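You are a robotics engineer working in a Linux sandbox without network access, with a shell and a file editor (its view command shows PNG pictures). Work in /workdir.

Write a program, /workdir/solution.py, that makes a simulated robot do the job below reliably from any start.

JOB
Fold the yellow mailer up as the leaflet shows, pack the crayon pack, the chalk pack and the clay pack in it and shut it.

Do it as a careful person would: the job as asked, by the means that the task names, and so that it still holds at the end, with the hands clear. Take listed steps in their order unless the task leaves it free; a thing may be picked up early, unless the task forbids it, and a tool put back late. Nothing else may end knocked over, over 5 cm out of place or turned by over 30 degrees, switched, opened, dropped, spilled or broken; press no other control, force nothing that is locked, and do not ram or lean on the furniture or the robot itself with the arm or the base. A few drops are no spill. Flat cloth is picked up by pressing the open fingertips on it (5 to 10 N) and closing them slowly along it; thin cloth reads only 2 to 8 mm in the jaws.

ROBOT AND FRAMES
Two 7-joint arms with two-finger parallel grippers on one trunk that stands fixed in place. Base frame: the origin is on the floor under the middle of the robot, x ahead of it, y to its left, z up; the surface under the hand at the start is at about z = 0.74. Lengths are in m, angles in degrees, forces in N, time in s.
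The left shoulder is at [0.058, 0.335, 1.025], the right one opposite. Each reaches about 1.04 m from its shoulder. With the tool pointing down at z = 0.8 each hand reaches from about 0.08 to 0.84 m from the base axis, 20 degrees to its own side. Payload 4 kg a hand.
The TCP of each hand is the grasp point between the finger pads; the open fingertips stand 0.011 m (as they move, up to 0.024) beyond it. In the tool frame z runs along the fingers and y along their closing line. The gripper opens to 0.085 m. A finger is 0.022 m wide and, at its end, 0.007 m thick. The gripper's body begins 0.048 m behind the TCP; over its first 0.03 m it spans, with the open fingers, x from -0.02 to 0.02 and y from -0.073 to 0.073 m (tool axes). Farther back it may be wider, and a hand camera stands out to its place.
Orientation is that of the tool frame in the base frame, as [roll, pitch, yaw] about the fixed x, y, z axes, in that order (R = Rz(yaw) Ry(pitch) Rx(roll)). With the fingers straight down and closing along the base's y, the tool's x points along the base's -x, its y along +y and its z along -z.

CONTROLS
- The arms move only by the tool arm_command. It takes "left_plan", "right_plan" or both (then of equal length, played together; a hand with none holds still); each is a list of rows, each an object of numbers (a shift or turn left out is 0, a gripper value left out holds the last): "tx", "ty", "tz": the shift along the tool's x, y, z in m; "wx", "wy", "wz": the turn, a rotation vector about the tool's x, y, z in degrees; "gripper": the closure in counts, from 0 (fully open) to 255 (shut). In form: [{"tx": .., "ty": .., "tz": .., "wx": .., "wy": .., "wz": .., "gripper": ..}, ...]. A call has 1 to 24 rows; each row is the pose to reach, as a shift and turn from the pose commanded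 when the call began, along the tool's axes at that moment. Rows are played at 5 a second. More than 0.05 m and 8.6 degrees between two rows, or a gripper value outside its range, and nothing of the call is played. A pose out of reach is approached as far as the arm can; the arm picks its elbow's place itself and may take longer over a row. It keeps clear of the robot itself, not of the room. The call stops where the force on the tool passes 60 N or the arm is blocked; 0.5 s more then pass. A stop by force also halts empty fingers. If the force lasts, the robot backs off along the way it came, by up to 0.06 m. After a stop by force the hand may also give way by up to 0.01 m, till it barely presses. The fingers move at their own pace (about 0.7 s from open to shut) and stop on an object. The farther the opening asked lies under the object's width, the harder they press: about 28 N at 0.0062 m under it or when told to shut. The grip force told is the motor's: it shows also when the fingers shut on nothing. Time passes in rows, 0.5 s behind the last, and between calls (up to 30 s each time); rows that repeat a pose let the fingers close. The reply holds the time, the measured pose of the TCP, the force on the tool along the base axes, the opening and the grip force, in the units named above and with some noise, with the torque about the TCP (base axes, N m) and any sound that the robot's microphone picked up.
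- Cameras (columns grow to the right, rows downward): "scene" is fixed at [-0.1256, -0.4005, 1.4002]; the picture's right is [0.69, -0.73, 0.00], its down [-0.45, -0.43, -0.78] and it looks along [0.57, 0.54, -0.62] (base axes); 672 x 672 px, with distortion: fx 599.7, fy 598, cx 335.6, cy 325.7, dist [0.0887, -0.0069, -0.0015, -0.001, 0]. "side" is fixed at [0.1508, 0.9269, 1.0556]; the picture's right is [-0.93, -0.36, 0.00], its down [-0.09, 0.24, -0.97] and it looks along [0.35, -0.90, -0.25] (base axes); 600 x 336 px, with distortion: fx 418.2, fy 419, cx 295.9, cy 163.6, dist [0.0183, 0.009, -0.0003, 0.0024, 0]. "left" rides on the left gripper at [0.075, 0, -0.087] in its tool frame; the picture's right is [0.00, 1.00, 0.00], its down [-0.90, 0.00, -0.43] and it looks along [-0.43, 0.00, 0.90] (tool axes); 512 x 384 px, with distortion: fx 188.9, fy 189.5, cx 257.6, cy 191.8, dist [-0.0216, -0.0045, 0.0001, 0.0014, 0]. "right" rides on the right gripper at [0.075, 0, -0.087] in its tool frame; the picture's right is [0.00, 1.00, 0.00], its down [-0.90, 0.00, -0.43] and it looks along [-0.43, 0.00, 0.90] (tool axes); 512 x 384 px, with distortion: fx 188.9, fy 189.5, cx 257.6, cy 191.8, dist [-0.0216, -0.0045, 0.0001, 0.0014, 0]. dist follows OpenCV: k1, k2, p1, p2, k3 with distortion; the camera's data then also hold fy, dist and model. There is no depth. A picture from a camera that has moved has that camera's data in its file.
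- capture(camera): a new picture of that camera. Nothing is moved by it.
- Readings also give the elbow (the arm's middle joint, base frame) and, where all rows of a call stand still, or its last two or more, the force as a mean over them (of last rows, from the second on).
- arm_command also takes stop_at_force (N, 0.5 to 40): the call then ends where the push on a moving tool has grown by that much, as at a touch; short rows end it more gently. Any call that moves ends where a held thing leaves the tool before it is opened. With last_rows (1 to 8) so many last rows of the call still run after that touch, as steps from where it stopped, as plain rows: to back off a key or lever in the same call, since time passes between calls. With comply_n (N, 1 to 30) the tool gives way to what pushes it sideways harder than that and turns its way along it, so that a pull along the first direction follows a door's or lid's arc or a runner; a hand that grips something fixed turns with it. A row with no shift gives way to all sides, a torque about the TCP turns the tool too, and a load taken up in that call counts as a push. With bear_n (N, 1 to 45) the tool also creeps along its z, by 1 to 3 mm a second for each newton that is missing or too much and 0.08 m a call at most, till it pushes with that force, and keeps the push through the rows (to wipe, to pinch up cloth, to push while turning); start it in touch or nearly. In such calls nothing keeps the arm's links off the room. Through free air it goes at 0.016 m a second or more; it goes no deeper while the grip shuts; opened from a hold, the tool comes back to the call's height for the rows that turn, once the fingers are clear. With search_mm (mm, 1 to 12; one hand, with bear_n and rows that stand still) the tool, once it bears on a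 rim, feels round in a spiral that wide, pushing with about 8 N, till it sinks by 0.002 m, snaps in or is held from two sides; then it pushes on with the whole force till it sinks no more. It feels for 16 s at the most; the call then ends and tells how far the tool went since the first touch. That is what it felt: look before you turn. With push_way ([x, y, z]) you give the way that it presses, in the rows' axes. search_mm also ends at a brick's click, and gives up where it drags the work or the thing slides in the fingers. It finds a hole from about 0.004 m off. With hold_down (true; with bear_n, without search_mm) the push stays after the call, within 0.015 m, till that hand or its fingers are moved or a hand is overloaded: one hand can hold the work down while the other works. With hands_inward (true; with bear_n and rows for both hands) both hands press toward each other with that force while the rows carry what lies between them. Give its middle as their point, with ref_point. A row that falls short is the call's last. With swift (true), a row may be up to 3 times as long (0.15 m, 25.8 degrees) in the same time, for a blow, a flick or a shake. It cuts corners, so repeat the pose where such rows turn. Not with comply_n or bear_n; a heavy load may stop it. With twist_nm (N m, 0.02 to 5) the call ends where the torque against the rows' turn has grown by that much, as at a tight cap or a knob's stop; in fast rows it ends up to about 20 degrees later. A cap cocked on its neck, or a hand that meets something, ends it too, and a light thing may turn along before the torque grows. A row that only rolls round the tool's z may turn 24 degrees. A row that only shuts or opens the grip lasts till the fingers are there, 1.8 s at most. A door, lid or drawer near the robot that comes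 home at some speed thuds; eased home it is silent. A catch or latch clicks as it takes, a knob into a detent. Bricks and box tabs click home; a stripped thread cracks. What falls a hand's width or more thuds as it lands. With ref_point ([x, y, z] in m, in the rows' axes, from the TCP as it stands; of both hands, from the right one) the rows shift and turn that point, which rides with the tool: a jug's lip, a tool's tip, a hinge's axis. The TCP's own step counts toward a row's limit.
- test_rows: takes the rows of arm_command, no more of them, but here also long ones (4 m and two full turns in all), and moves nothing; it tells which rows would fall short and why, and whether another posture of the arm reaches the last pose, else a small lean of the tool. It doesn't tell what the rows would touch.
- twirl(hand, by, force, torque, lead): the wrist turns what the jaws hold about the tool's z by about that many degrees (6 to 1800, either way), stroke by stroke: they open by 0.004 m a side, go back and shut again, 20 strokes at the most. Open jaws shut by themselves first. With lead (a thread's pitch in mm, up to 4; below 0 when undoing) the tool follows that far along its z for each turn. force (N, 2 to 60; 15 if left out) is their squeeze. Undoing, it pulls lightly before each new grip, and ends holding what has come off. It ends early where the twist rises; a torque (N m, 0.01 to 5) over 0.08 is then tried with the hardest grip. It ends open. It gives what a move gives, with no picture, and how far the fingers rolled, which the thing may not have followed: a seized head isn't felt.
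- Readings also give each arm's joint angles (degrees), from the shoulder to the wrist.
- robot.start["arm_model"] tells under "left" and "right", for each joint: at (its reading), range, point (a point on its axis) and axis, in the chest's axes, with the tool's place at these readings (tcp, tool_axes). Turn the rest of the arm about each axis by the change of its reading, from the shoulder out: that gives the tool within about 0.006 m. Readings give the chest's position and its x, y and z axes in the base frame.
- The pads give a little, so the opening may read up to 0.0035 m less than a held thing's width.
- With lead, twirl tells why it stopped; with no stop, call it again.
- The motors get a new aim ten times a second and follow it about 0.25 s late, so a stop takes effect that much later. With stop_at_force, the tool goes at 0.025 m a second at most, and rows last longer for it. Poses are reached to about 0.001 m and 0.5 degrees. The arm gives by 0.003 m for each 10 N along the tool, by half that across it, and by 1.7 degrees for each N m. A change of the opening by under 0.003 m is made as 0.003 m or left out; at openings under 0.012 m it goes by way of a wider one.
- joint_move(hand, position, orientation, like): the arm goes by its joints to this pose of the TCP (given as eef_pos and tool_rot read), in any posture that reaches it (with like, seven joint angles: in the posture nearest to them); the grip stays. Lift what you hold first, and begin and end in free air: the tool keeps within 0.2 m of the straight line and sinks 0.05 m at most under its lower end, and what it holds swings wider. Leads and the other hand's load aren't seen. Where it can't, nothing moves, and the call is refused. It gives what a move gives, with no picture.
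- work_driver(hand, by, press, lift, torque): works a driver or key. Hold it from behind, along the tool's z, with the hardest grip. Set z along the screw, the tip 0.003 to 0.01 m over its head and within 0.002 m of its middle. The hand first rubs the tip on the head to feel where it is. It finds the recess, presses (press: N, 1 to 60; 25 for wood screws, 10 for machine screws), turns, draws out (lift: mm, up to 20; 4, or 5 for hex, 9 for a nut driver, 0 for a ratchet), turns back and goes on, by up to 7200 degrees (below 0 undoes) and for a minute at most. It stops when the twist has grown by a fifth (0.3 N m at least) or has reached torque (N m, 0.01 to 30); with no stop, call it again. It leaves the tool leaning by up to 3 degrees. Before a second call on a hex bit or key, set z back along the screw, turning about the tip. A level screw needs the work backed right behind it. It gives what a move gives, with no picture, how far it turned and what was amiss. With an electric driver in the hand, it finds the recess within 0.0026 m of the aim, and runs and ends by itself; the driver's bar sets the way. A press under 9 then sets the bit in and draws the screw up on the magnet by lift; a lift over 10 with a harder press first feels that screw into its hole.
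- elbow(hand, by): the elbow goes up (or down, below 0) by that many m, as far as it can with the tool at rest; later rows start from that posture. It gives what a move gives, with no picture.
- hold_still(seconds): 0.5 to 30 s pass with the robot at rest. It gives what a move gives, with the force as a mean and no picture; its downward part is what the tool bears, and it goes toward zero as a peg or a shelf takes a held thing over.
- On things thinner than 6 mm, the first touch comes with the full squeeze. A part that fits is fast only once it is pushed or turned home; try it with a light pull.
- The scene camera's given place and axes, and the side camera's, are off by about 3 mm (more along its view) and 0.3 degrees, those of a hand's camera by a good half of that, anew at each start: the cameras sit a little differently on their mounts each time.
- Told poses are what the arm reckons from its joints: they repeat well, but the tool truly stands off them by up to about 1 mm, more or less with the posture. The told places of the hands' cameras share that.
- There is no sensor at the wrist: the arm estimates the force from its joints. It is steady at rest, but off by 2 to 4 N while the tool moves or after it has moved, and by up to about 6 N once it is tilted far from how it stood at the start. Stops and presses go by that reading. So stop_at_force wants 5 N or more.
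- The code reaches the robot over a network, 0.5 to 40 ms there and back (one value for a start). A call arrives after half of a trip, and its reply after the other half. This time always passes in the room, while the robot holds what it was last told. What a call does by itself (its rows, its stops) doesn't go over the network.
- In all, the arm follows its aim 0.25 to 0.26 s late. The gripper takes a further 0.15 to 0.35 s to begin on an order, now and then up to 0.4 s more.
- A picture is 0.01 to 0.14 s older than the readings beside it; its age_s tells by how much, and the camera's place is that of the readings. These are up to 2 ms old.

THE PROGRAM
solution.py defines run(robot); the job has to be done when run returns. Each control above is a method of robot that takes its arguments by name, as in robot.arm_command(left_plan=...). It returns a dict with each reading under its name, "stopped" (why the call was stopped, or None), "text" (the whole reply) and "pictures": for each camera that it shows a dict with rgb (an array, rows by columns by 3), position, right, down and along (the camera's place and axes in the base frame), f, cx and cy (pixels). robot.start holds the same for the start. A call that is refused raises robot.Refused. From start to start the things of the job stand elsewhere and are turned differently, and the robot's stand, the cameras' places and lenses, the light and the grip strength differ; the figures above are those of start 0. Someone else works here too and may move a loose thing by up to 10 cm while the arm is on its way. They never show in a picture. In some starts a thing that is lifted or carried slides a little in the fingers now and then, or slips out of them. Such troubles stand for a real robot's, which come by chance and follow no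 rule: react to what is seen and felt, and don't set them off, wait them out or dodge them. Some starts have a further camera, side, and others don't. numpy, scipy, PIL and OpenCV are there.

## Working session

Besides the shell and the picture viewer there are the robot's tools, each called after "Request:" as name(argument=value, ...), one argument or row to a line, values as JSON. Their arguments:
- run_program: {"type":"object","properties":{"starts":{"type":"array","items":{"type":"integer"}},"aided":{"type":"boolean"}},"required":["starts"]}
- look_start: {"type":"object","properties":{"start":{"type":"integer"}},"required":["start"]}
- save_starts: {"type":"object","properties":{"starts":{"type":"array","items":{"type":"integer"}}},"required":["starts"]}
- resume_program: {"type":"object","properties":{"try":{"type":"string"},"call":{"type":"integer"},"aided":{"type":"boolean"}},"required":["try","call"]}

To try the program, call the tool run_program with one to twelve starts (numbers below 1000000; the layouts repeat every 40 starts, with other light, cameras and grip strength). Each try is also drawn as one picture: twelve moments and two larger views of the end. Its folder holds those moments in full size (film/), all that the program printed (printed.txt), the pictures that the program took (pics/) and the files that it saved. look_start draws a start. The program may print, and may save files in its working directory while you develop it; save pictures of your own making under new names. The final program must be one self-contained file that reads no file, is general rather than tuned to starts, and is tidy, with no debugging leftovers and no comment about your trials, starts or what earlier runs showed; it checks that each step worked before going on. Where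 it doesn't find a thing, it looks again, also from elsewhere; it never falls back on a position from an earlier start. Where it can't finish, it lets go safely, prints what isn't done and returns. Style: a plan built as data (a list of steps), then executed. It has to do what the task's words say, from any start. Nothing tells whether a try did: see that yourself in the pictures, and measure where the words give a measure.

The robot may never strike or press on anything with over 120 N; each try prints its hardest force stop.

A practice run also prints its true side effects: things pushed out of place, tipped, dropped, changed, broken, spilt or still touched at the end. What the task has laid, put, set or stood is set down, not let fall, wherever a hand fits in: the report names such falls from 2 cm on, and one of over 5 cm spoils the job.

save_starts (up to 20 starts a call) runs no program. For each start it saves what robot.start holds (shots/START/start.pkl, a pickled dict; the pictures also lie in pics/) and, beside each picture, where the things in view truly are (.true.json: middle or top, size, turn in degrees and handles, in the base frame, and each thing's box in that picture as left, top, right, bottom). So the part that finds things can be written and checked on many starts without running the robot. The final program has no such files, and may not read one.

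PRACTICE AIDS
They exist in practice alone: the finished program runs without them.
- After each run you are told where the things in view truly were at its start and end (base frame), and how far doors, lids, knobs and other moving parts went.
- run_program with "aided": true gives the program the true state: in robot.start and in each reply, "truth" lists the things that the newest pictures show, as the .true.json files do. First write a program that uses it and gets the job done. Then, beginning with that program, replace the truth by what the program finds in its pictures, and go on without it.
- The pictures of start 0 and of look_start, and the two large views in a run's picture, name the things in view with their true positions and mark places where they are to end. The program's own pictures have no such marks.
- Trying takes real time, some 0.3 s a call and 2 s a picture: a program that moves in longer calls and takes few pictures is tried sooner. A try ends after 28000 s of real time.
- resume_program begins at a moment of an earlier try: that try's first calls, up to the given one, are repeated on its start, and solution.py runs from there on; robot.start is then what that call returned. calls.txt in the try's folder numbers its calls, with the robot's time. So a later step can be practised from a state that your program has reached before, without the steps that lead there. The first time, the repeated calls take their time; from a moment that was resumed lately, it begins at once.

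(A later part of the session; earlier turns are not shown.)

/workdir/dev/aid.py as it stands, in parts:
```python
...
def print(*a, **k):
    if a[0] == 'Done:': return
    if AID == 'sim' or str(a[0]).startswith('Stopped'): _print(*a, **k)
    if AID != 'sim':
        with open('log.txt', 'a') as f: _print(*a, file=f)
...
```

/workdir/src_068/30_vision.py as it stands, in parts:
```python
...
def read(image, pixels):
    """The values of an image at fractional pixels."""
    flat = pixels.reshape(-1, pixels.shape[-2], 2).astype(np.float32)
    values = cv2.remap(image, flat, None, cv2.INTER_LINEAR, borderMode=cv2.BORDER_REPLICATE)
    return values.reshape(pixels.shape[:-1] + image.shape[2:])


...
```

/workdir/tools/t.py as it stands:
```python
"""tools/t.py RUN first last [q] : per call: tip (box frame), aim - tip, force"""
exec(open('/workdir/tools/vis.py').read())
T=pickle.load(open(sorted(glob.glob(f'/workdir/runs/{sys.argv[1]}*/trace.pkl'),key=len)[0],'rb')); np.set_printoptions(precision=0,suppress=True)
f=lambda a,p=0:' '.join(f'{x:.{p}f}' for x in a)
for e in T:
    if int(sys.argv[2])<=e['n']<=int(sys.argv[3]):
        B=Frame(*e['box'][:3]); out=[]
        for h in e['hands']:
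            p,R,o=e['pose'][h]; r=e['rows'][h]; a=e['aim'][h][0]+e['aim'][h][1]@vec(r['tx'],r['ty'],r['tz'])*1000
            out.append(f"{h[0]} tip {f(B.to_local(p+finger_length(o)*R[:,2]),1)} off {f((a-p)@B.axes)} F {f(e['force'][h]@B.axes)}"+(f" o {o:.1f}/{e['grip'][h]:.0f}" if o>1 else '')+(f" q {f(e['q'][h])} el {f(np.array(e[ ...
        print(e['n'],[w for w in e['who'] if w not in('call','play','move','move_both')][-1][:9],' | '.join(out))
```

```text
truly, parts that move: yellow mailer left lid wing turns from 90 (shut) to 0 (open) degrees: 0 at the start, 0 to 172 on the way, 93.4 at the end; yellow mailer left back ear turns from 90 (shut) to 0 (open) degrees: 0 at the start, -15.4 to 172 on the way, 89.4 at the end; yellow mailer right inner wall turns from 90 (shut) to 0 (open) degrees: -0 at the start, -16.8 to 109.4 on the way, 85.2 at the end; yellow mailer left inner wall turns from 90 (shut) to 0 (open) degrees: -0 at the start, -0.1 to 110 on the way, 84.7 at the end; yellow mailer left wall top turns from 90 (shut) to 0 (open) degrees: -0 at the start, -0 to 105.7 on the way, 94.6 at the end; yellow mailer right wall top turns from 90 (shut) to 0 (open) degrees: -0 at the start, -0 to 120.9 on the way, 94.1 at the end; yellow mailer left outer wall turns from 90 (shut) to 0 (open) degrees: -0 at the start, -0.1 to 90.4 on the way, 89.6 at the end; yellow mailer lid turns from 90 (shut) to 0 (open) degrees: -0 at the start, -11.6 to 91.5 on the way, 91.5 at the end

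start 98: the program ran to its end; ended at 736 s after 485 calls; force stops 0; side effects: none; picture: runs/068_start98/film.png
truly, at the start (base frame, m): yellow mailer middle [0.383, 0.179, 0.741], turned -66.0 degrees; crayon pack middle [0.338, -0.211, 0.753], turned -80.0 degrees; yellow mailer inside top [0.387, 0.181, 0.743], turned -66.0 degrees; chalk pack middle [0.417, -0.203, 0.753], turned -89.0 degrees; clay pack middle [0.497, -0.195, 0.753], turned -81.0 degrees; yellow mailer lid middle [0.525, 0.242, 0.741], turned to -0.0 degrees (shut 90.0, open 0.0); yellow mailer back wall middle [0.455, 0.211, 0.741], turned to -0.0 degrees (shut 90.0, open 0.0); yellow mailer left lid wing middle [0.484, 0.336, 0.741], turned to 0.0 degrees (shut 90.0, open 0.0); yellow mailer tuck flap middle [0.592, 0.271, 0.741], turned to -0.0 degrees (shut 90.0, open 0.0); art goods tray middle [0.417, -0.203, 0.747], turned -84.0 degrees; yellow mailer left back ear middle [0.409, 0.312, 0.741], turned to 0.0 degrees (shut 90.0, open 0.0); yellow mailer right lid wing middle [0.567, 0.147, 0.741], turned to 0.0 degrees (shut 90.0, open 0.0); yellow mailer right back ear middle [0.498, 0.108, 0.741], turned to 0.0 degrees (shut 90.0, open 0.0); yellow mailer left outer wall middle [0.334, 0.292, 0.741], turned to -0.0 degrees (shut 90.0, open 0.0); yellow mailer right outer wall middle [0.432, 0.067, 0.741], turned to -0.0 degrees (shut 90.0, open 0.0); green plug middle [0.527, -0.377, 0.746], turned -90.0 degrees
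truly, at the end (base frame, m): yellow mailer middle [0.467, 0.134, 0.741], turned -95.0 degrees; crayon pack middle [0.476, 0.182, 0.751], turned -9.0 degrees; yellow mailer inside top [0.471, 0.134, 0.743], turned -95.0 degrees; chalk pack middle [0.467, 0.085, 0.751], turned -4.0 degrees; clay pack middle [0.47, 0.135, 0.751], turned -5.0 degrees; yellow mailer left wall top middle [0.475, 0.224, 0.8], turned to 94.4 degrees (shut 90.0, open 0.0); yellow mailer right wall top middle [0.46, 0.044, 0.8], turned to 94.1 degrees (shut 90.0, open 0.0); yellow mailer left lid wing middle [0.476, 0.214, 0.777], turned to 93.6 degrees (shut 90.0, open 0.0); yellow mailer right lid wing middle [0.462, 0.054, 0.777], turned to 93.3 degrees (shut 90.0, open 0.0); yellow mailer left outer wall middle [0.475, 0.227, 0.771], turned to 89.6 degrees (shut 90.0, open 0.0); yellow mailer left front ear middle [0.447, 0.226, 0.77], turned to 89.4 degrees (shut 90.0, open 0.0); yellow mailer left inner wall middle [0.475, 0.22, 0.771], turned to 84.9 degrees (shut 90.0, open 0.0); yellow mailer right outer wall middle [0.459, 0.041, 0.771], turned to 89.6 degrees (shut 90.0, open 0.0); yellow mailer right front ear middle [0.432, 0.047, 0.77], turned to 89.4 degrees (shut 90.0, open 0.0); yellow mailer right inner wall middle [0.46, 0.048, 0.771], turned to 85.2 degrees (shut 90.0, open 0.0); yellow mailer left back ear middle [0.502, 0.222, 0.769], turned to 89.4 degrees (shut 90.0, open 0.0)
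truly, parts that move: yellow mailer lid turns from 90 (shut) to 0 (open) degrees: -0 at the start, -11.4 to 91.5 on the way, 91.5 at the end; yellow mailer back wall turns from 90 (shut) to 0 (open) degrees: -0 at the start, -0 to 144.9 on the way, 91.3 at the end; yellow mailer left lid wing turns from 90 (shut) to 0 (open) degrees: 0 at the start, 0 to 172 on the way, 93.6 at the end; yellow mailer tuck flap turns from 90 (shut) to 0 (open) degrees: -0 at the start, -0 to 123 on the way, 88.1 at the end; yellow mailer left back ear turns from 90 (shut) to 0 (open) degrees: 0 at the start, -16.1 to 172 on the way, 89.4 at the end; yellow mailer right lid wing turns from 90 (shut) to 0 (open) degrees: 0 at the start, 0 to 172 on the way, 93.3 at the end; yellow mailer right back ear turns from 90 (shut) to 0 (open) degrees: 0 at the start, -16.2 to 172 on the way, 89.4 at the end; yellow mailer left outer wall turns from 90 (shut) to 0 (open) degrees: -0 at the start, -0.1 to 90.4 on the way, 89.6 at the end

start 99: the program ran to its end; ended at 719 s after 472 calls; force stops 0; side effects: none; picture: runs/068_start99/film.png
truly, at the start (base frame, m): yellow mailer middle [0.371, 0.165, 0.741], turned -75.0 degrees; crayon pack middle [0.342, -0.138, 0.753], turned -94.0 degrees; yellow mailer inside top [0.374, 0.166, 0.743], turned -75.0 degrees; chalk pack middle [0.421, -0.149, 0.753], turned -103.0 degrees; clay pack middle [0.5, -0.161, 0.753], turned -95.0 degrees; yellow mailer lid middle [0.52, 0.206, 0.741], turned to -0.0 degrees (shut 90.0, open 0.0); yellow mailer back wall middle [0.446, 0.186, 0.741], turned to -0.0 degrees (shut 90.0, open 0.0); yellow mailer left lid wing middle [0.493, 0.306, 0.741], turned to 0.0 degrees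 (shut 90.0, open 0.0); art goods tray middle [0.421, -0.149, 0.747], turned -98.0 degrees; yellow mailer tuck flap middle [0.591, 0.226, 0.741], turned to -0.0 degrees (shut 90.0, open 0.0); yellow mailer left back ear middle [0.415, 0.292, 0.741], turned to 0.0 degrees (shut 90.0, open 0.0); yellow mailer right lid wing middle [0.548, 0.106, 0.741], turned to 0.0 degrees (shut 90.0, open 0.0); yellow mailer right back ear middle [0.474, 0.078, 0.741], turned to 0.0 degrees (shut 90.0, open 0.0); yellow mailer left outer wall middle [0.338, 0.283, 0.741], turned to -0.0 degrees (shut 90.0, open 0.0); yellow mailer left wall top middle [0.329, 0.315, 0.741], turned to -0.0 degrees (shut 90.0, open 0.0); green plug middle [0.527, -0.327, 0.746], turned -90.0 degrees
truly, at the end (base frame, m): yellow mailer middle [0.464, 0.133, 0.741], turned -95.0 degrees; crayon pack middle [0.472, 0.177, 0.751], turned -6.0 degrees; yellow mailer inside top [0.468, 0.133, 0.743], turned -95.0 degrees; chalk pack middle [0.465, 0.08, 0.751], turned -2.0 degrees; clay pack middle [0.467, 0.129, 0.751], turned -5.0 degrees; yellow mailer left wall top middle [0.472, 0.223, 0.8], turned to 94.1 degrees (shut 90.0, open 0.0); yellow mailer right wall top middle [0.457, 0.043, 0.8], turned to 94.0 degrees (shut 90.0, open 0.0); yellow mailer left lid wing middle [0.472, 0.213, 0.777], turned to 93.7 degrees (shut 90.0, open 0.0); yellow mailer right lid wing middle [0.459, 0.052, 0.777], turned to 93.1 degrees (shut 90.0, open 0.0); yellow mailer left outer wall middle [0.472, 0.226, 0.771], turned to 89.6 degrees (shut 90.0, open 0.0); yellow mailer left front ear middle [0.444, 0.225, 0.77], turned to 89.4 degrees (shut 90.0, open 0.0); yellow mailer left inner wall middle [0.471,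 0.219, 0.771], turned to 85.2 degrees (shut 90.0, open 0.0); yellow mailer right outer wall middle [0.457, 0.04, 0.771], turned to 89.6 degrees (shut 90.0, open 0.0); yellow mailer right front ear middle [0.429, 0.045, 0.77], turned to 89.4 degrees (shut 90.0, open 0.0); yellow mailer right inner wall middle [0.457, 0.047, 0.771], turned to 85.3 degrees (shut 90.0, open 0.0); yellow mailer left back ear middle [0.499, 0.221, 0.769], turned to 89.4 degrees (shut 90.0, open 0.0)
truly, parts that move: yellow mailer lid turns from 90 (shut) to 0 (open) degrees: -0 at the start, -13 to 91.5 on the way, 91.5 at the end; yellow mailer back wall turns from 90 (shut) to 0 (open) degrees: -0 at the start, -0 to 144.6 on the way, 91.3 at the end; yellow mailer left lid wing turns from 90 (shut) to 0 (open) degrees: 0 at the start, 0 to 172 on the way, 93.7 at the end; yellow mailer tuck flap turns from 90 (shut) to 0 (open) degrees: -0 at the start, -0 to 124 on the way, 88.1 at the end; yellow mailer left back ear turns from 90 (shut) to 0 (open) degrees: 0 at the start, -15 to 172 on the way, 89.4 at the end; yellow mailer right lid wing turns from 90 (shut) to 0 (open) degrees: 0 at the start, 0 to 172 on the way, 93.1 at the end; yellow mailer right back ear turns from 90 (shut) to 0 (open) degrees: 0 at the start, -15.2 to 172 on the way, 89.4 at the end; yellow mailer left outer wall turns from 90 (shut) to 0 (open) degrees: -0 at the start, -0.1 to 90.4 on the way, 89.6 at the end

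start 101: the program ran to its end; ended at 706 s after 473 calls; force stops 0; side effects: none; picture: runs/068_start101/film.png
truly, at the start (base frame, m): yellow mailer middle [0.352, 0.188, 0.741], turned -73.0 degrees; crayon pack middle [0.359, -0.193, 0.753], turned -65.0 degrees; yellow mailer inside top [0.356, 0.189, 0.743], turned -73.0 degrees; chalk pack middle [0.433, -0.164, 0.753], turned -74.0 degrees; clay pack middle [0.508, -0.136, 0.753], turned -66.0 degrees; art goods tray middle [0.433, -0.164, 0.747], turned -69.0 degrees; green plug middle [0.527, -0.327, 0.746], turned -90.0 degrees; green plug middle [0.527, -0.353, 0.746], turned -90.0 degrees; yellow mailer lid middle [0.501, 0.233, 0.741], turned to -0.0 degrees (shut 90.0, open 0.0); yellow mailer back wall middle [0.427, 0.21, 0.741], turned to -0.0 degrees (shut 90.0, open 0.0); blue plug middle [0.527, -0.387, 0.746], turned -90.0 degrees; yellow mailer tuck flap middle [0.571, 0.254, 0.741], turned to -0.0 degrees (shut 90.0, open 0.0); yellow mailer right lid wing middle [0.531, 0.134, 0.741], turned to 0.0 degrees (shut 90.0, open 0.0); green lead middle [0.641, -0.34, 0.743]; yellow mailer right back ear middle [0.458, 0.104, 0.741], turned to 0.0 degrees (shut 90.0, open 0.0); yellow mailer left lid wing middle [0.471, 0.332, 0.741], turned to 0.0 degrees (shut 90.0, open 0.0)
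truly, at the end (base frame, m): yellow mailer middle [0.467, 0.132, 0.741], turned -94.0 degrees; crayon pack middle [0.473, 0.179, 0.751], turned -4.0 degrees; yellow mailer inside top [0.471, 0.132, 0.743], turned -94.0 degrees; chalk pack middle [0.464, 0.082, 0.751], turned -5.0 degrees; clay pack middle [0.467, 0.131, 0.751], turned -4.0 degrees; yellow mailer left wall top middle [0.473, 0.222, 0.8], turned to 94.3 degrees (shut 90.0, open 0.0); yellow mailer right wall top middle [0.46, 0.042, 0.8], turned to 94.0 degrees (shut 90.0, open 0.0); yellow mailer left lid wing middle [0.473, 0.213, 0.777], turned to 93.5 degrees (shut 90.0, open 0.0); yellow mailer right lid wing middle [0.462, 0.052, 0.777], turned to 93.5 degrees (shut 90.0, open 0.0); yellow mailer left outer wall middle [0.473, 0.226, 0.771], turned to 89.6 degrees (shut 90.0, open 0.0); yellow mailer left front ear middle [0.445, 0.224, 0.77], turned to 89.4 degrees (shut 90.0, open 0.0); yellow mailer left inner wall middle [0.472, 0.218, 0.771], turned to 85.0 degrees (shut 90.0, open 0.0); yellow mailer right outer wall middle [0.46, 0.039, 0.771], turned to 89.6 degrees (shut 90.0, open 0.0); yellow mailer right front ear middle [0.432, 0.044, 0.77], turned to 89.4 degrees (shut 90.0, open 0.0); yellow mailer right inner wall middle [0.461, 0.046, 0.771], turned to 85.3 degrees (shut 90.0, open 0.0); yellow mailer left back ear middle [0.5, 0.22, 0.769], turned to 89.4 degrees (shut 90.0, open 0.0)
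truly, parts that move: yellow mailer lid turns from 90 (shut) to 0 (open) degrees: -0 at the start, -12.4 to 91.5 on the way, 91.5 at the end; yellow mailer back wall turns from 90 (shut) to 0 (open) degrees: -0 at the start, -0 to 144.9 on the way, 91.3 at the end; yellow mailer tuck flap turns from 90 (shut) to 0 (open) degrees: -0 at the start, -0 to 124.6 on the way, 88.1 at the end; yellow mailer right lid wing turns from 90 (shut) to 0 (open) degrees: 0 at the start, 0 to 172 on the way, 93.5 at the end; yellow mailer right back ear turns from 90 (shut) to 0 (open) degrees: 0 at the start, -16.2 to 172 on the way, 89.4 at the end; yellow mailer left lid wing turns from 90 (shut) to 0 (open) degrees: 0 at the start, 0 to 172 on the way, 93.5 at the end; yellow mailer left back ear turns from 90 (shut) to 0 (open) degrees: 0 at the start, -16.1 to 172 on the way, 89.4 at the end; yellow mailer left outer wall turns from 90 (shut) to 0 (open) degrees: -0 at the start, -0.1 to 90.4 on the way, 89.6 at the end

start 102: the program ran to its end; ended at 741 s after 484 calls; force stops 0; side effects: none; picture: runs/068_start102/film.png
truly, at the start (base frame, m): yellow mailer middle [0.34, 0.169, 0.741], turned -105.0 degrees; crayon pack middle [0.317, -0.165, 0.753], turned -71.0 degrees; yellow mailer inside top [0.344, 0.168, 0.743], turned -105.0 degrees; chalk pack middle [0.395, -0.144, 0.753], turned -80.0 degrees; clay pack middle [0.472, -0.123, 0.753], turned -72.0 degrees; yellow mailer left lid wing middle [0.518, 0.228, 0.741], turned to 0.0 degrees (shut 90.0, open 0.0); yellow mailer left back ear middle [0.444, 0.256, 0.741], turned to 0.0 degrees (shut 90.0, open 0.0); yellow mailer lid middle [0.49, 0.128, 0.741], turned to -0.0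 degrees (shut 90.0, open 0.0); yellow mailer back wall middle [0.416, 0.148, 0.741], turned to -0.0 degrees (shut 90.0, open 0.0); yellow mailer tuck flap middle [0.561, 0.108, 0.741], turned to -0.0 degrees (shut 90.0, open 0.0); mailer leaflet middle [0.742, 0.196, 0.873], turned -80.0 degrees; yellow mailer left outer wall middle [0.373, 0.288, 0.741], turned to -0.0 degrees (shut 90.0, open 0.0); yellow mailer left wall top middle [0.382, 0.32, 0.741], turned to -0.0 degrees (shut 90.0, open 0.0); green plug middle [0.477, -0.327, 0.746], turned -90.0 degrees; yellow mailer left inner wall middle [0.39, 0.35, 0.741], turned to -0.0 degrees (shut 90.0, open 0.0); green plug middle [0.477, -0.353, 0.746], turned -90.0 degrees
truly, at the end (base frame, m): yellow mailer middle [0.467, 0.132, 0.741], turned -95.0 degrees; crayon pack middle [0.474, 0.18, 0.751], turned -6.0 degrees; yellow mailer inside top [0.471, 0.131, 0.743], turned -95.0 degrees; chalk pack middle [0.464, 0.081, 0.751], turned -6.0 degrees; clay pack middle [0.467, 0.13, 0.751], turned -5.0 degrees; yellow mailer left wall top middle [0.474, 0.222, 0.8], turned to 94.2 degrees (shut 90.0, open 0.0); yellow mailer right wall top middle [0.459, 0.042, 0.8], turned to 94.2 degrees (shut 90.0, open 0.0); yellow mailer left lid wing middle [0.475, 0.212, 0.777], turned to 93.6 degrees (shut 90.0, open 0.0); yellow mailer right lid wing middle [0.461, 0.051, 0.777], turned to 93.1 degrees (shut 90.0, open 0.0); yellow mailer left outer wall middle [0.474, 0.225, 0.771], turned to 89.6 degrees (shut 90.0, open 0.0); yellow mailer left front ear middle [0.446, 0.224, 0.77], turned to 89.4 degrees (shut 90.0, open 0.0); yellow mailer right outer wall middle [0.459, 0.039, 0.771], turned to 89.6 degrees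 (shut 90.0, open 0.0); yellow mailer left inner wall middle [0.474, 0.218, 0.771], turned to 85.1 degrees (shut 90.0, open 0.0); yellow mailer right front ear middle [0.431, 0.044, 0.77], turned to 89.4 degrees (shut 90.0, open 0.0); yellow mailer right inner wall middle [0.459, 0.046, 0.771], turned to 85.1 degrees (shut 90.0, open 0.0); yellow mailer left back ear middle [0.501, 0.219, 0.769], turned to 89.4 degrees (shut 90.0, open 0.0)
truly, parts that move: yellow mailer left lid wing turns from 90 (shut) to 0 (open) degrees: 0 at the start, 0 to 172 on the way, 93.6 at the end; yellow mailer left back ear turns from 90 (shut) to 0 (open) degrees: 0 at the start, -16.8 to 172 on the way, 89.4 at the end; yellow mailer lid turns from 90 (shut) to 0 (open) degrees: -0 at the start, -12.2 to 91.5 on the way, 91.5 at the end; yellow mailer back wall turns from 90 (shut) to 0 (open) degrees: -0 at the start, -0 to 145.3 on the way, 91.3 at the end; yellow mailer tuck flap turns from 90 (shut) to 0 (open) degrees: -0 at the start, -0 to 120.5 on the way, 88.1 at the end; yellow mailer left outer wall turns from 90 (shut) to 0 (open) degrees: -0 at the start, -0.1 to 90.4 on the way, 89.6 at the end; yellow mailer left wall top turns from 90 (shut) to 0 (open) degrees: -0 at the start, -0 to 109.5 on the way, 94.2 at the end; yellow mailer left inner wall turns from 90 (shut) to 0 (open) degrees: -0 at the start, -0.1 to 111.1 on the way, 85.1 at the end

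start 103: the program ran to its end; ended at 693 s after 467 calls; force stops 0; side effects: none; picture: runs/068_start103/film.png
truly, at the start (base frame, m): yellow mailer middle [0.41, 0.211, 0.741], turned -84.0 degrees; crayon pack middle [0.393, -0.105, 0.753], turned -77.0 degrees; yellow mailer inside top [0.414, 0.211, 0.743], turned -84.0 degrees; chalk pack middle [0.472, -0.093, 0.753], turned -86.0 degrees; clay pack middle [0.552, -0.081, 0.753], turned -78.0 degrees; green plug middle [0.577, -0.277, 0.746], turned -90.0 degrees; art goods tray middle [0.472, -0.093, 0.747], turned -81.0 degrees; green plug middle [0.577, -0.303, 0.746], turned -90.0 degrees; yellow mailer left back ear middle [0.476, 0.329, 0.741], turned to 0.0 degrees (shut 90.0, open 0.0); yellow mailer left lid wing middle [0.555, 0.329, 0.741], turned to 0.0 degrees (shut 90.0, open 0.0); blue plug middle [0.577, -0.337, 0.746], turned -90.0 degrees; yellow mailer back wall middle [0.488, 0.219, 0.741], turned to -0.0 degrees (shut 90.0, open 0.0); yellow mailer left outer wall middle [0.398, 0.333, 0.741], turned to -0.0 degrees (shut 90.0, open 0.0); yellow mailer left wall top middle [0.395, 0.366, 0.741], turned to -0.0 degrees (shut 90.0, open 0.0); yellow mailer lid middle [0.565, 0.226, 0.741], turned to -0.0 degrees (shut 90.0, open 0.0); blue plug middle [0.577, -0.363, 0.746], turned -90.0 degrees
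truly, at the end (base frame, m): yellow mailer middle [0.479, 0.151, 0.741], turned -94.0 degrees; crayon pack middle [0.486, 0.2, 0.751], turned -6.0 degrees; yellow mailer inside top [0.483, 0.151, 0.743], turned -94.0 degrees; chalk pack middle [0.477, 0.102, 0.751], turned -7.0 degrees; clay pack middle [0.482, 0.153, 0.751], turned -4.0 degrees; yellow mailer left wall top middle [0.486, 0.241, 0.8], turned to 94.2 degrees (shut 90.0, open 0.0); yellow mailer right wall top middle [0.472, 0.061, 0.8], turned to 94.0 degrees (shut 90.0, open 0.0); yellow mailer left lid wing middle [0.487, 0.231, 0.777], turned to 93.5 degrees (shut 90.0, open 0.0); yellow mailer right lid wing middle [0.474, 0.07, 0.777], turned to 93.1 degrees (shut 90.0, open 0.0); yellow mailer left outer wall middle [0.487, 0.244, 0.771], turned to 89.6 degrees (shut 90.0, open 0.0); yellow mailer right outer wall middle [0.472, 0.058, 0.771], turned to 89.5 degrees (shut 90.0, open 0.0); yellow mailer left inner wall middle [0.486, 0.237, 0.771], turned to 85.1 degrees (shut 90.0, open 0.0); yellow mailer left front ear middle [0.458, 0.243, 0.77], turned to 89.4 degrees (shut 90.0, open 0.0); yellow mailer right front ear middle [0.444, 0.063, 0.77], turned to 89.4 degrees (shut 90.0, open 0.0); yellow mailer right inner wall middle [0.472, 0.065, 0.771], turned to 85.3 degrees (shut 90.0, open 0.0); yellow mailer left back ear middle [0.513, 0.239, 0.769], turned to 89.4 degrees (shut 90.0, open 0.0)
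truly, parts that move: yellow mailer left back ear turns from 90 (shut) to 0 (open) degrees: 0 at the start, -15.8 to 172 on the way, 89.4 at the end; yellow mailer left lid wing turns from 90 (shut) to 0 (open) degrees: 0 at the start, 0 to 172 on the way, 93.5 at the end; yellow mailer back wall turns from 90 (shut) to 0 (open) degrees: -0 at the start, -0 to 144.8 on the way, 91.3 at the end; yellow mailer left outer wall turns from 90 (shut) to 0 (open) degrees: -0 at the start, -0.1 to 90.5 on the way, 89.6 at the end; yellow mailer left wall top turns from 90 (shut) to 0 (open) degrees: -0 at the start, -0 to 110.8 on the way, 94.2 at the end; yellow mailer lid turns from 90 (shut) to 0 (open) degrees: -0 at the start, -12.4 to 91.5 on the way, 91.5 at the end; yellow mailer left inner wall turns from 90 (shut) to 0 (open) degrees: -0 at the start, -0.1 to 102.5 on the way, 85.1 at the end; yellow mailer left front ear turns from 90 (shut) to 0 (open) degrees: -0 at the start, -24.6 to 172 on the way, 89.4 at the end

start 104: the program ran to its end; ended at 718 s after 469 calls; force stops 0; side effects: none; picture: runs/068_start104/film.png
truly, at the start (base frame, m): yellow mailer middle [0.354, 0.209, 0.741], turned -93.0 degrees; crayon pack middle [0.304, -0.146, 0.753], turned -96.0 degrees; yellow mailer inside top [0.358, 0.209, 0.743], turned -93.0 degrees; chalk pack middle [0.382, -0.16, 0.753], turned -105.0 degrees; clay pack middle [0.461, -0.173, 0.753], turned -97.0 degrees; yellow mailer lid middle [0.509, 0.202, 0.741], turned to -0.0 degrees (shut 90.0, open 0.0); yellow mailer back wall middle [0.432, 0.206, 0.741], turned to -0.0 degrees (shut 90.0, open 0.0); yellow mailer tuck flap middle [0.582, 0.198, 0.741], turned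 to -0.0 degrees (shut 90.0, open 0.0); yellow mailer left lid wing middle [0.514, 0.305, 0.741], turned to 0.0 degrees (shut 90.0, open 0.0); yellow mailer right lid wing middle [0.504, 0.099, 0.741], turned to 0.0 degrees (shut 90.0, open 0.0); yellow mailer left back ear middle [0.436, 0.317, 0.741], turned to 0.0 degrees (shut 90.0, open 0.0); yellow mailer right back ear middle [0.425, 0.095, 0.741], turned to 0.0 degrees (shut 90.0, open 0.0); mailer leaflet middle [0.739, 0.188, 0.873], turned -97.0 degrees; yellow mailer left outer wall middle [0.36, 0.332, 0.741], turned to -0.0 degrees (shut 90.0, open 0.0); yellow mailer right outer wall middle [0.348, 0.087, 0.741], turned to -0.0 degrees (shut 90.0, open 0.0); yellow mailer left wall top middle [0.361, 0.365, 0.741], turned to -0.0 degrees (shut 90.0, open 0.0)
truly, at the end (base frame, m): yellow mailer middle [0.464, 0.131, 0.741], turned -95.0 degrees; crayon pack middle [0.471, 0.179, 0.751], turned -4.0 degrees; yellow mailer inside top [0.468, 0.131, 0.743], turned -95.0 degrees; chalk pack middle [0.463, 0.081, 0.751], turned -6.0 degrees; clay pack middle [0.467, 0.13, 0.751], turned -6.0 degrees; yellow mailer right wall top middle [0.457, 0.041, 0.8], turned to 94.1 degrees (shut 90.0, open 0.0); yellow mailer left wall top middle [0.472, 0.221, 0.8], turned to 94.2 degrees (shut 90.0, open 0.0); yellow mailer right lid wing middle [0.459, 0.05, 0.777], turned to 93.2 degrees (shut 90.0, open 0.0); yellow mailer left lid wing middle [0.472, 0.211, 0.777], turned to 93.7 degrees (shut 90.0, open 0.0); yellow mailer right outer wall middle [0.456, 0.038, 0.771], turned to 89.6 degrees (shut 90.0, open 0.0); yellow mailer left outer wall middle [0.472, 0.224, 0.771], turned to 89.6 degrees (shut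 90.0, open 0.0); yellow mailer right front ear middle [0.429, 0.043, 0.77], turned to 89.4 degrees (shut 90.0, open 0.0); yellow mailer right inner wall middle [0.457, 0.045, 0.771], turned to 85.2 degrees (shut 90.0, open 0.0); yellow mailer left front ear middle [0.444, 0.223, 0.77], turned to 89.4 degrees (shut 90.0, open 0.0); yellow mailer left inner wall middle [0.472, 0.217, 0.771], turned to 85.1 degrees (shut 90.0, open 0.0); yellow mailer right back ear middle [0.484, 0.039, 0.769], turned to 89.4 degrees (shut 90.0, open 0.0)
truly, parts that move: yellow mailer lid turns from 90 (shut) to 0 (open) degrees: -0 at the start, -12.3 to 91.5 on the way, 91.5 at the end; yellow mailer back wall turns from 90 (shut) to 0 (open) degrees: -0 at the start, -0.1 to 144.7 on the way, 91.3 at the end; yellow mailer tuck flap turns from 90 (shut) to 0 (open) degrees: -0 at the start, -0 to 124.6 on the way, 88.1 at the end; yellow mailer left lid wing turns from 90 (shut) to 0 (open) degrees: 0 at the start, 0 to 172 on the way, 93.7 at the end; yellow mailer right lid wing turns from 90 (shut) to 0 (open) degrees: 0 at the start, 0 to 172 on the way, 93.2 at the end; yellow mailer left back ear turns from 90 (shut) to 0 (open) degrees: 0 at the start, -15.2 to 172 on the way, 89.4 at the end; yellow mailer right back ear turns from 90 (shut) to 0 (open) degrees: 0 at the start, -15.4 to 172 on the way, 89.4 at the end; yellow mailer left outer wall turns from 90 (shut) to 0 (open) degrees: -0 at the start, -0.1 to 90.5 on the way, 89.6 at the end

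start 105: the program ran to its end; ended at 766 s after 511 calls; force stops 0; side effects: none; picture: runs/068_start105/film.png
truly, at the start (base frame, m): yellow mailer middle [0.327, 0.125, 0.741], turned -73.0 degrees; crayon pack middle [0.321, -0.289, 0.753], turned -65.0 degrees; yellow mailer inside top [0.331, 0.126, 0.743], turned -73.0 degrees; chalk pack middle [0.395, -0.261, 0.753], turned -74.0 degrees; clay pack middle [0.47, -0.233, 0.753], turned -66.0 degrees; art goods tray middle [0.395, -0.261, 0.747], turned -69.0 degrees; yellow mailer back wall middle [0.402, 0.149, 0.741], turned to -0.0 degrees (shut 90.0, open 0.0); yellow mailer right back ear middle [0.434, 0.042, 0.741], turned to 0.0 degrees (shut 90.0, open 0.0); yellow mailer right lid wing middle [0.506, 0.073, 0.741], turned to 0.0 degrees (shut 90.0, open 0.0); green plug middle [0.477, -0.427, 0.746], turned -90.0 degrees; yellow mailer lid middle [0.475, 0.171, 0.741], turned to -0.0 degrees (shut 90.0, open 0.0); green plug middle [0.477, -0.453, 0.746], turned -90.0 degrees; yellow mailer right outer wall middle [0.364, 0.008, 0.741], turned to -0.0 degrees (shut 90.0, open 0.0); yellow mailer tuck flap middle [0.545, 0.193, 0.741], turned to -0.0 degrees (shut 90.0, open 0.0); mailer leaflet middle [0.715, 0.124, 0.873], turned -84.0 degrees; blue plug middle [0.477, -0.487, 0.746], turned -90.0 degrees
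truly, at the end (base frame, m): yellow mailer middle [0.457, 0.13, 0.741], turned -94.0 degrees; crayon pack middle [0.466, 0.18, 0.751], turned -13.0 degrees; yellow mailer inside top [0.461, 0.13, 0.743], turned -94.0 degrees; chalk pack middle [0.455, 0.08, 0.751], turned -6.0 degrees; clay pack middle [0.459, 0.131, 0.751], turned -5.0 degrees; yellow mailer left wall top middle [0.464, 0.22, 0.8], turned to 94.1 degrees (shut 90.0, open 0.0); yellow mailer right wall top middle [0.45, 0.04, 0.8], turned to 94.1 degrees (shut 90.0, open 0.0); yellow mailer left lid wing middle [0.464, 0.211, 0.777], turned to 93.3 degrees (shut 90.0, open 0.0); yellow mailer right lid wing middle [0.452, 0.049, 0.777], turned to 93.1 degrees (shut 90.0, open 0.0); yellow mailer left outer wall middle [0.464, 0.223, 0.771], turned to 89.6 degrees (shut 90.0, open 0.0); yellow mailer right outer wall middle [0.449, 0.037, 0.771], turned to 89.6 degrees (shut 90.0, open 0.0); yellow mailer right front ear middle [0.422, 0.042, 0.77], turned to 89.4 degrees (shut 90.0, open 0.0); yellow mailer left front ear middle [0.436, 0.222, 0.77], turned to 89.4 degrees (shut 90.0, open 0.0); yellow mailer left inner wall middle [0.463, 0.216, 0.771], turned to 85.2 degrees (shut 90.0, open 0.0); yellow mailer right inner wall middle [0.45, 0.044, 0.771], turned to 85.2 degrees (shut 90.0, open 0.0); yellow mailer left back ear middle [0.491, 0.218, 0.769], turned to 89.4 degrees (shut 90.0, open 0.0)
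truly, parts that move: yellow mailer back wall turns from 90 (shut) to 0 (open) degrees: -0 at the start, -0 to 144.9 on the way, 91.3 at the end; yellow mailer right back ear turns from 90 (shut) to 0 (open) degrees: 0 at the start, -16.2 to 172 on the way, 89.4 at the end; yellow mailer right lid wing turns from 90 (shut) to 0 (open) degrees: 0 at the start, 0 to 172 on the way, 93.1 at the end; yellow mailer lid turns from 90 (shut) to 0 (open) degrees: -0 at the start, -11.6 to 91.5 on the way, 91.5 at the end; yellow mailer right outer wall turns from 90 (shut) to 0 (open) degrees: -0 at the start, -0.1 to 97 on the way, 89.6 at the end; yellow mailer tuck flap turns from 90 (shut) to 0 (open) degrees: -0 at the start, -0 to 122.6 on the way, 88.1 at the end; yellow mailer left lid wing turns from 90 (shut) to 0 (open) degrees: 0 at the start, 0 to 172 on the way, 93.3 at the end; yellow mailer left back ear turns from 90 (shut) to 0 (open) degrees: 0 at the start, -16.1 to 172 on the way, 89.4 at the end
```

```bash
cd /workdir; rm -rf src_068; cp -r src src_068; python3 tools/s.py 068; grep -h "pinch seen" runs/068*/log.txt
```

```text
== 101 end 473 706s shut lid lid=92 tuck=88 err2.4  [-48 5 11 1 0] [47 3 11 -1 0] [-1 2 11 -0 0]
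== 102 end 484 741s shut lid lid=92 tuck=88 err2.2  [-48 6 11 -1 0] [47 4 11 -1 0] [0 3 11 -0 0]
== 103 end 467 693s shut lid lid=92 tuck=88 err1.2  [-49 4 11 -1 0] [47 3 11 -1 0] [-2 3 11 1 0]
    33 again lay blank straight
== 104 end 469 718s shut lid lid=92 tuck=88 err3.2  [-50 5 11 1 0] [47 5 11 0 0] [-0 5 11 0 0]
== 105 end 511 766s shut lid lid=92 tuck=88 err3.2  [-49 8 11 -8 0] [47 5 11 -1 0] [-2 5 11 -1 0]
    push chalk pack aside: fingers dont get down beside chalk pack; push chalk pack aside: fingers dont get down beside chalk pack; 447 again push chalk aside; 457 again push chalk aside
== 107 end 481 759s shut lid lid=92 tuck=88 err1.8  [-46 6 11 -4 0] [48 3 11 2 0] [2 2 11 0 0]
    33 again lay blank straight
== 110 end 465 731s shut lid lid=92 tuck=88 err3.6  [-49 5 11 0 0] [47 5 11 -1 0] [-1 3 11 0 0]
    299 lock left side q0.86 err3.6
== 84 end 514 796s shut lid lid=92 tuck=88 err3.1  [-47 3 11 0 0] [51 3 11 -1 0] [5 6 11 0 0]
    251 again push s right; push chalk pack aside: fingers dont get down beside chalk pack; 462 again push chalk aside
== 98 end 485 736s shut lid lid=92 tuck=88 err2.2  [-49 6 11 -4 0] [45 5 11 1 0] [-3 4 11 -0 0]
== 99 end 471 719s shut lid lid=92 tuck=88 err1.8  [-48 4 11 0 0] [50 5 11 3 0] [2 3 11 0 0]
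    turn wrists back: joint_move was refused: it found no way there; nothing moved; 317 again turn wrists back
    pinch seen [71. 71.] now [89. 87.] tip z 7.7 F [-2. -2. 13.] grip 36.8
    pinch seen [71. 75.] now [87. 90.] tip z 8.6 F [ 1. -3. 12.] grip 27.8
    pinch seen [71. 70.] now [88. 87.] tip z 7.3 F [-1. -1.  7.] grip 16.9
    pinch seen [70. 71.] now [88. 87.] tip z 7.4 F [-1. -0. 10.] grip 29.4
    pinch seen [71. 71.] now [88. 87.] tip z 8.0 F [-1. -2. 16.] grip 36.2
    pinch seen [72. 71.] now [88. 86.] tip z 8.4 F [ 0. -1.  8.] grip 20.7
    pinch seen [71. 72.] now [88. 87.] tip z 7.1 F [ 0. -2.  9.] grip 19.3
    pinch seen [70. 72.] now [86. 88.] tip z 6.8 F [-0. -7. 21.] grip 36.7
    pinch seen [72. 71.] now [89. 86.] tip z 8.0 F [ 1. -2. 10.] grip 24.7
    pinch seen [71. 70.] now [88. 87.] tip z 7.7 F [0. 0. 7.] grip 17.4
```

```bash
cd /workdir; tail -22 runs/068_start105/log.txt | cut -c1-200; python3 tools/t.py 068_start105 415 462 | grep -E "push_a|set_down|lay_in"; echo; tail -16 runs/068_start84/log.txt | cut -c1-200 | head -9;  python3 tools/t.py 068_start84 430 462 | grep -E "push_a|set_down"
```

```text
    packs [-48.   8.  11.  -8.   0.] [393. -29.  13. -69.   0.] [359.  43.  13. -61.   0.]
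    in box {'cra': -49}
[419 634s F5] pack the chalk pack: [457.7 126.9 -95. ]  | q0.87 [-1.9  0.8  0.5] 
    packs [-48.   8.  11.  -8.   0.] [19.  5. 11.  1.  0.] [358.  43.  13. -61.   0.]
    in box {'cra': -50, 'cha': 18}
Trouble with 'push the chalk pack aside': the fingers don't get down beside the chalk pack
[433 653s F13] push the chalk pack aside: [458. 128. -95.]  | q0.86 [-2.1  0.6  0.5] 
    packs [-47.   8.  11.  -8.   0.] [20.  5. 11.  1.  0.] [359.  43.  13. -61.   0.]
    in box {'cra': -49, 'cha': 19}
   [438] stopped in row 4 (right hand): the force on the tool changed by as much as was asked; the commanded pose now lies on the row's line, as far along as t
Trouble with 'push the chalk pack aside': the fingers don't get down beside the chalk pack
[447 672s F5] push the chalk pack aside: [458. 128. -95.]  | q0.86 [-1.8  0.7  0.6] 
    packs [-48.   8.  11.  -9.   0.] [20.  4. 11.  0.  0.] [360.  41.  13. -62.   0.]
    in box {'cra': -50, 'cha': 19}
[457 685s F5] push the chalk pack aside: [458.  127.9 -95. ]  | q0.88 [-2.   0.7  0.5] 
    packs [-49.   8.  11.  -8.   0.] [47.  5. 11. -1.  0.] [359.  42.  13. -62.   0.]
    in box {'cra': -51, 'cha': 47}
[483 715s F5] pack the clay pack: [458.  127.9 -95. ]  | q0.88 [-1.9  0.6  0.6] 
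    packs [-49.   8.  11.  -8.   0.] [47.  5. 11. -1.  0.] [-2.  5. 11. -1.  0.]
    in box {'cra': -50, 'cha': 34, 'cla': -1}
[494 734s F8] fold the tuck flap: [458.2 127.9 -95. ] lid=1 tuck=58 | q0.92 [-1.5  0.3  0.4] 
[511 766s F9] shut the lid: [456.8 130.  -94. ] lid=92 tuck=88 | q0.81 [-1.4  2.2 -0.2] tuck+5
415 set_down r tip 19.9 6.7 40.8 off 1 1 -2 F 3 0 2 o 48.0/0
416 lay_in r tip -0.5 -49.5 118.5 off 0 2 -2 F 3 2 0 o 48.0/0
423 push_asid r tip -18.6 8.7 33.6 off 2 1 -2 F 2 1 3
424 push_asid r tip -18.9 9.5 16.3 off 2 1 -6 F 6 -2 11
437 push_asid r tip -17.2 8.8 34.1 off 1 1 -2 F 3 2 0
438 push_asid r tip -17.8 8.3 16.5 off 2 2 -6 F 4 1 3
451 push_asid r tip -15.4 10.3 31.5 off -1 -0 1 F 3 -1 3
452 push_asid r tip -15.7 10.6 8.7 off -0 -1 1 F 4 1 4
453 push_asid r tip 0.4 10.5 11.3 off -1 -0 1 F 4 0 3
454 push_asid r tip 1.2 -46.9 113.3 off -1 -0 1 F 4 0 1

    in box {'cra': -45}
[438 692s F5] pack the chalk pack: [468.  194.9 -95. ]  | q0.86 [-1.7 -1.6 -0.3] 
    packs [-46.   3.  11.   0.   0.] [23.  5. 11.  0.  0.] [218.  61.  13. -76.   0.]
    in box {'cra': -44, 'cha': 24}
Trouble with 'push the chalk pack aside': the fingers don't get down beside the chalk pack
[452 709s F8] push the chalk pack aside: [468. 195. -95.]  | q0.86 [-0.9 -2.6 -0.5] 
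    packs [-47.   2.  11.   0.   0.] [22.  4. 11.  0.  0.] [217.  61.  13. -76.   0.]
    in box {'cra': -47, 'cha': 22}
[462 721s F4] push the chalk pack aside: [468.  194.9 -95. ]  | q0.83 [-1.6 -1.9 -0.3] 
432 set_down r tip 22.1 8.3 16.9 off -1 0 -2 F 0 1 5 o 41.9/20
433 set_down r tip 22.0 7.0 16.7 off -1 1 1 F -2 1 -1 o 48.0/0
434 set_down r tip 22.3 7.5 39.3 off -1 1 1 F -2 2 -0 o 48.0/0
442 push_asid r tip -9.5 9.6 30.4 off -1 0 2 F -0 2 0
443 push_asid r tip -12.1 9.3 16.0 off 1 1 -6 F -1 1 8
456 push_asid r tip -12.1 9.1 31.3 off -1 1 1 F -0 3 0
457 push_asid r tip -11.7 8.6 8.7 off -1 1 1 F -0 1 0
458 push_asid r tip 1.6 8.9 11.2 off -2 1 1 F -0 1 0
459 push_asid r tip 2.1 -47.6 113.2 off -2 1 1 F -0 1 -1
```

```bash
cd /workdir; python3 tools/t.py 068_start99 300 316 q | grep -E "unflip|take_p" | cut -c1-330; grep -n -A3 -B1 "joint_move" runs/068_start99/calls.txt | tail -12 | cut -c1-250; for r in runs/06[68]*; do echo -n "$(grep -c joint_move $r/calls.txt) "; done; echo; grep -h "push the walls" runs/06[68]*/log.txt | cut -c1-110
```

```text
303 unflip_wr l tip -85.1 27.7 356.4 off -3 1 -0 F -0 -1 -0 q -39 39 -92 74 41 103 138 el 255 505 1354 | r tip 407.3 74.9 354.9 off 3 -1 1 F 3 -1 -2 q 58 26 68 73 156 -96 5 el 169 -173 1400
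313 unflip_wr l tip -87.6 27.3 356.5 off -0 1 -0 F 1 -2 -2 q -39 40 -92 74 41 104 139 el 256 506 1353 | r tip 410.7 71.3 356.7 off -1 2 -1 F 0 -0 0 q 58 25 68 74 156 -96 5 el 167 -178 1402
314 take_post 
1:1 2.0 s joint_move
2:2 3.1 s joint_move
3-3 4.9 s arm_command
4-4 4.9 s capture
5-5 4.9 s capture
--
313-313 474.4 s arm_command
314:314 486.1 s joint_move
315-315 488.4 s arm_command
316-316 488.4 s capture
317-317 488.5 s capture
3 2 2 3 3 3 3 2 3 2 3 3 2 3 2 2 3 3 3 3 3 3 
[232 337s F38] push the walls upright: [448. 249. -95.] fw=75 bw=75 rfe=93 lfe=94 | q0.95 [-0.1 -0.4  0.3] rfe
[216 332s F38] push the walls upright: [437.1 241.2 -94. ] fw=73 bw=75 rfe=93 | q0.97 [-0.1  0.6 -0.1] rfe-6
[220 336s F43] push the walls upright: [462. 275. -95.] fw=75 bw=74 rfe=93 lfe=94 lbe=94 | q0.95 [-0.1 -0.6  0
[215 324s F39] push the walls upright: [447.  217.3 -95. ] fw=74 bw=74 rfe=93 lfe=94 | q0.96 [-1.  -0.4  0. ] 
[224 331s F43] push the walls upright: [457. 242. -94.] fw=72 bw=77 rfe=93 lfe=94 | q0.96 [-1.   0.4 -0.5] rfe
[238 348s F34] push the walls upright: [448. 224. -95.] fw=73 bw=75 rfe=93 lfe=94 | q0.95 [-0.3  0.3  0. ] lfe
[229 328s F40] push the walls upright: [450.  217.3 -95. ] fw=74 bw=76 lfe=94 lbe=94 llw=0 | q0.94 [-0.3  0.6 
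[234 356s F41] push the walls upright: [429.5 305.5 -95. ] fw=73 bw=75 rfe=93 rwt=0 | q0.96 [-1.8 -0.4 -0.6] r
[231 336s F42] push the walls upright: [448. 217. -94.] fw=75 bw=75 rfe=93 lfe=94 | q0.95 [-0.1 -0.2 -0.9] rfe
[224 347s F44] push the walls upright: [447. 235. -95.] fw=73 bw=76 lfe=94 lbe=93 | q0.97 [-0.5 -0.1  0.1] 
[214 316s F39] push the walls upright: [447.  217.3 -95. ] fw=74 bw=76 rfe=93 | q0.97 [-0.9  0.4 -0.1] 
[232 337s F46] push the walls upright: [448.  217.7 -95. ] fw=72 bw=77 rfe=93 rwt=1 riw=20 lfe=94 | q0.97 [-0.
[230 325s F36] push the walls upright: [447.6 217.  -96. ] fw=74 bw=74 lfe=94 liw=21 | q0.93 [0.2 0.7 0.4] liw
[232 341s F37] push the walls upright: [447. 225. -95.] fw=73 bw=77 rfe=93 | q0.93 [-1.4 -0.5  0.2] 
[226 328s F39] push the walls upright: [420.  248.7 -95. ] fw=74 bw=75 rfe=93 | q0.97 [-0.5  0.4  0.1] rfe-5
[224 331s F39] push the walls upright: [429.3 203.  -95. ] fw=74 bw=75 rfe=93 | q0.97 [-0.8 -0.1 -0.6] rfe-4
[231 334s F39] push the walls upright: [448.3 215.7 -95. ] fw=74 bw=76 rfe=93 lfe=94 | q0.96 [-1.1  0.9 -0.1] 
[224 346s F39] push the walls upright: [441. 245. -96.] fw=73 bw=75 rfe=93 riw=23 | q0.97 [-0.1  0.2  0.3] rfe
[217 332s F38] push the walls upright: [466.  279.3 -95. ] fw=74 bw=75 rfe=93 lfe=94 lbe=94 | q0.96 [-0.5 -0.6
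[235 359s F41] push the walls upright: [434. 313. -96.] fw=72 bw=75 rfe=93 lfe=94 | q0.95 [-1.5 -2.1  0.1] rfe
[251 383s F44] push the walls upright: [433.1 313.  -96. ] rfe=93 lfe=94 | q0.96 [-0.7 -1.6  0.2] rfe-6 lfe-5
[234 338s F36] push the walls upright: [447.  217.7 -95. ] fw=75 bw=75 lfe=94 | q0.94 [-0.2 -0.6 -0.2] lfe-6
[215 315s F42] push the walls upright: [446.3 217.  -95. ] fw=73 bw=74 rfe=93 lfe=94 liw=22 | q0.94 [ 0.3 -0.3
```

```bash
cd /workdir; python3 - <<'EOF'
import glob,re,numpy as np
for d in sorted(glob.glob('runs/06[3-8]*')):
    prev=None; out=[]
    try: L=open(d+'/log.txt').read().split('\n')
    except: continue
    for l in L:
        m=re.match(r'\[(\d+) (\d+)s F(\d+)\] ([^:]*): \[([^\]]*)\]',l)
        if m:
            p=np.array(m[5].split(),float)
            if prev is not None and not m[4].startswith(('bring','lay')) and (np.hypot(*(p-prev)[:2])>14 or abs(p-prev)[2]>5): out.append(f'{m[1]} {m[4]} {(p-prev).round()}')
            if m[4].startswith('lay') and name.startswith('lay'): out.append(f'lay: {pp.round()} {prev.round()} {p.round()}')
            pp=prev; prev=p; name=m[4]
    if out: print(d[5:],'; '.join(out))
EOF
```

```text
063_start46 lay: [ 347.  157. -104.] [408. 205. -96.] [419. 212. -96.]
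063_start47 lay: [344. 182. -56.] [372. 207. -86.] [381. 212. -92.]
063_start52 277 lock the right side [15. 10.  7.]; 488 shut the lid [-48.   9.   0.]
066_start119 lay: [ 339.  141. -103.] [394. 245. -99.] [396. 251. -96.]; 273 lock the right side [37. 23. 23.]
066_start80 lay: [352. 209. -52.] [365. 211. -90.] [372. 214. -94.]
068_start103 lay: [410. 211. -84.] [390. 235. -92.] [388. 242. -94.]
068_start107 lay: [ 314.  276. -122.] [382. 255. -99.] [388. 250. -97.]
```

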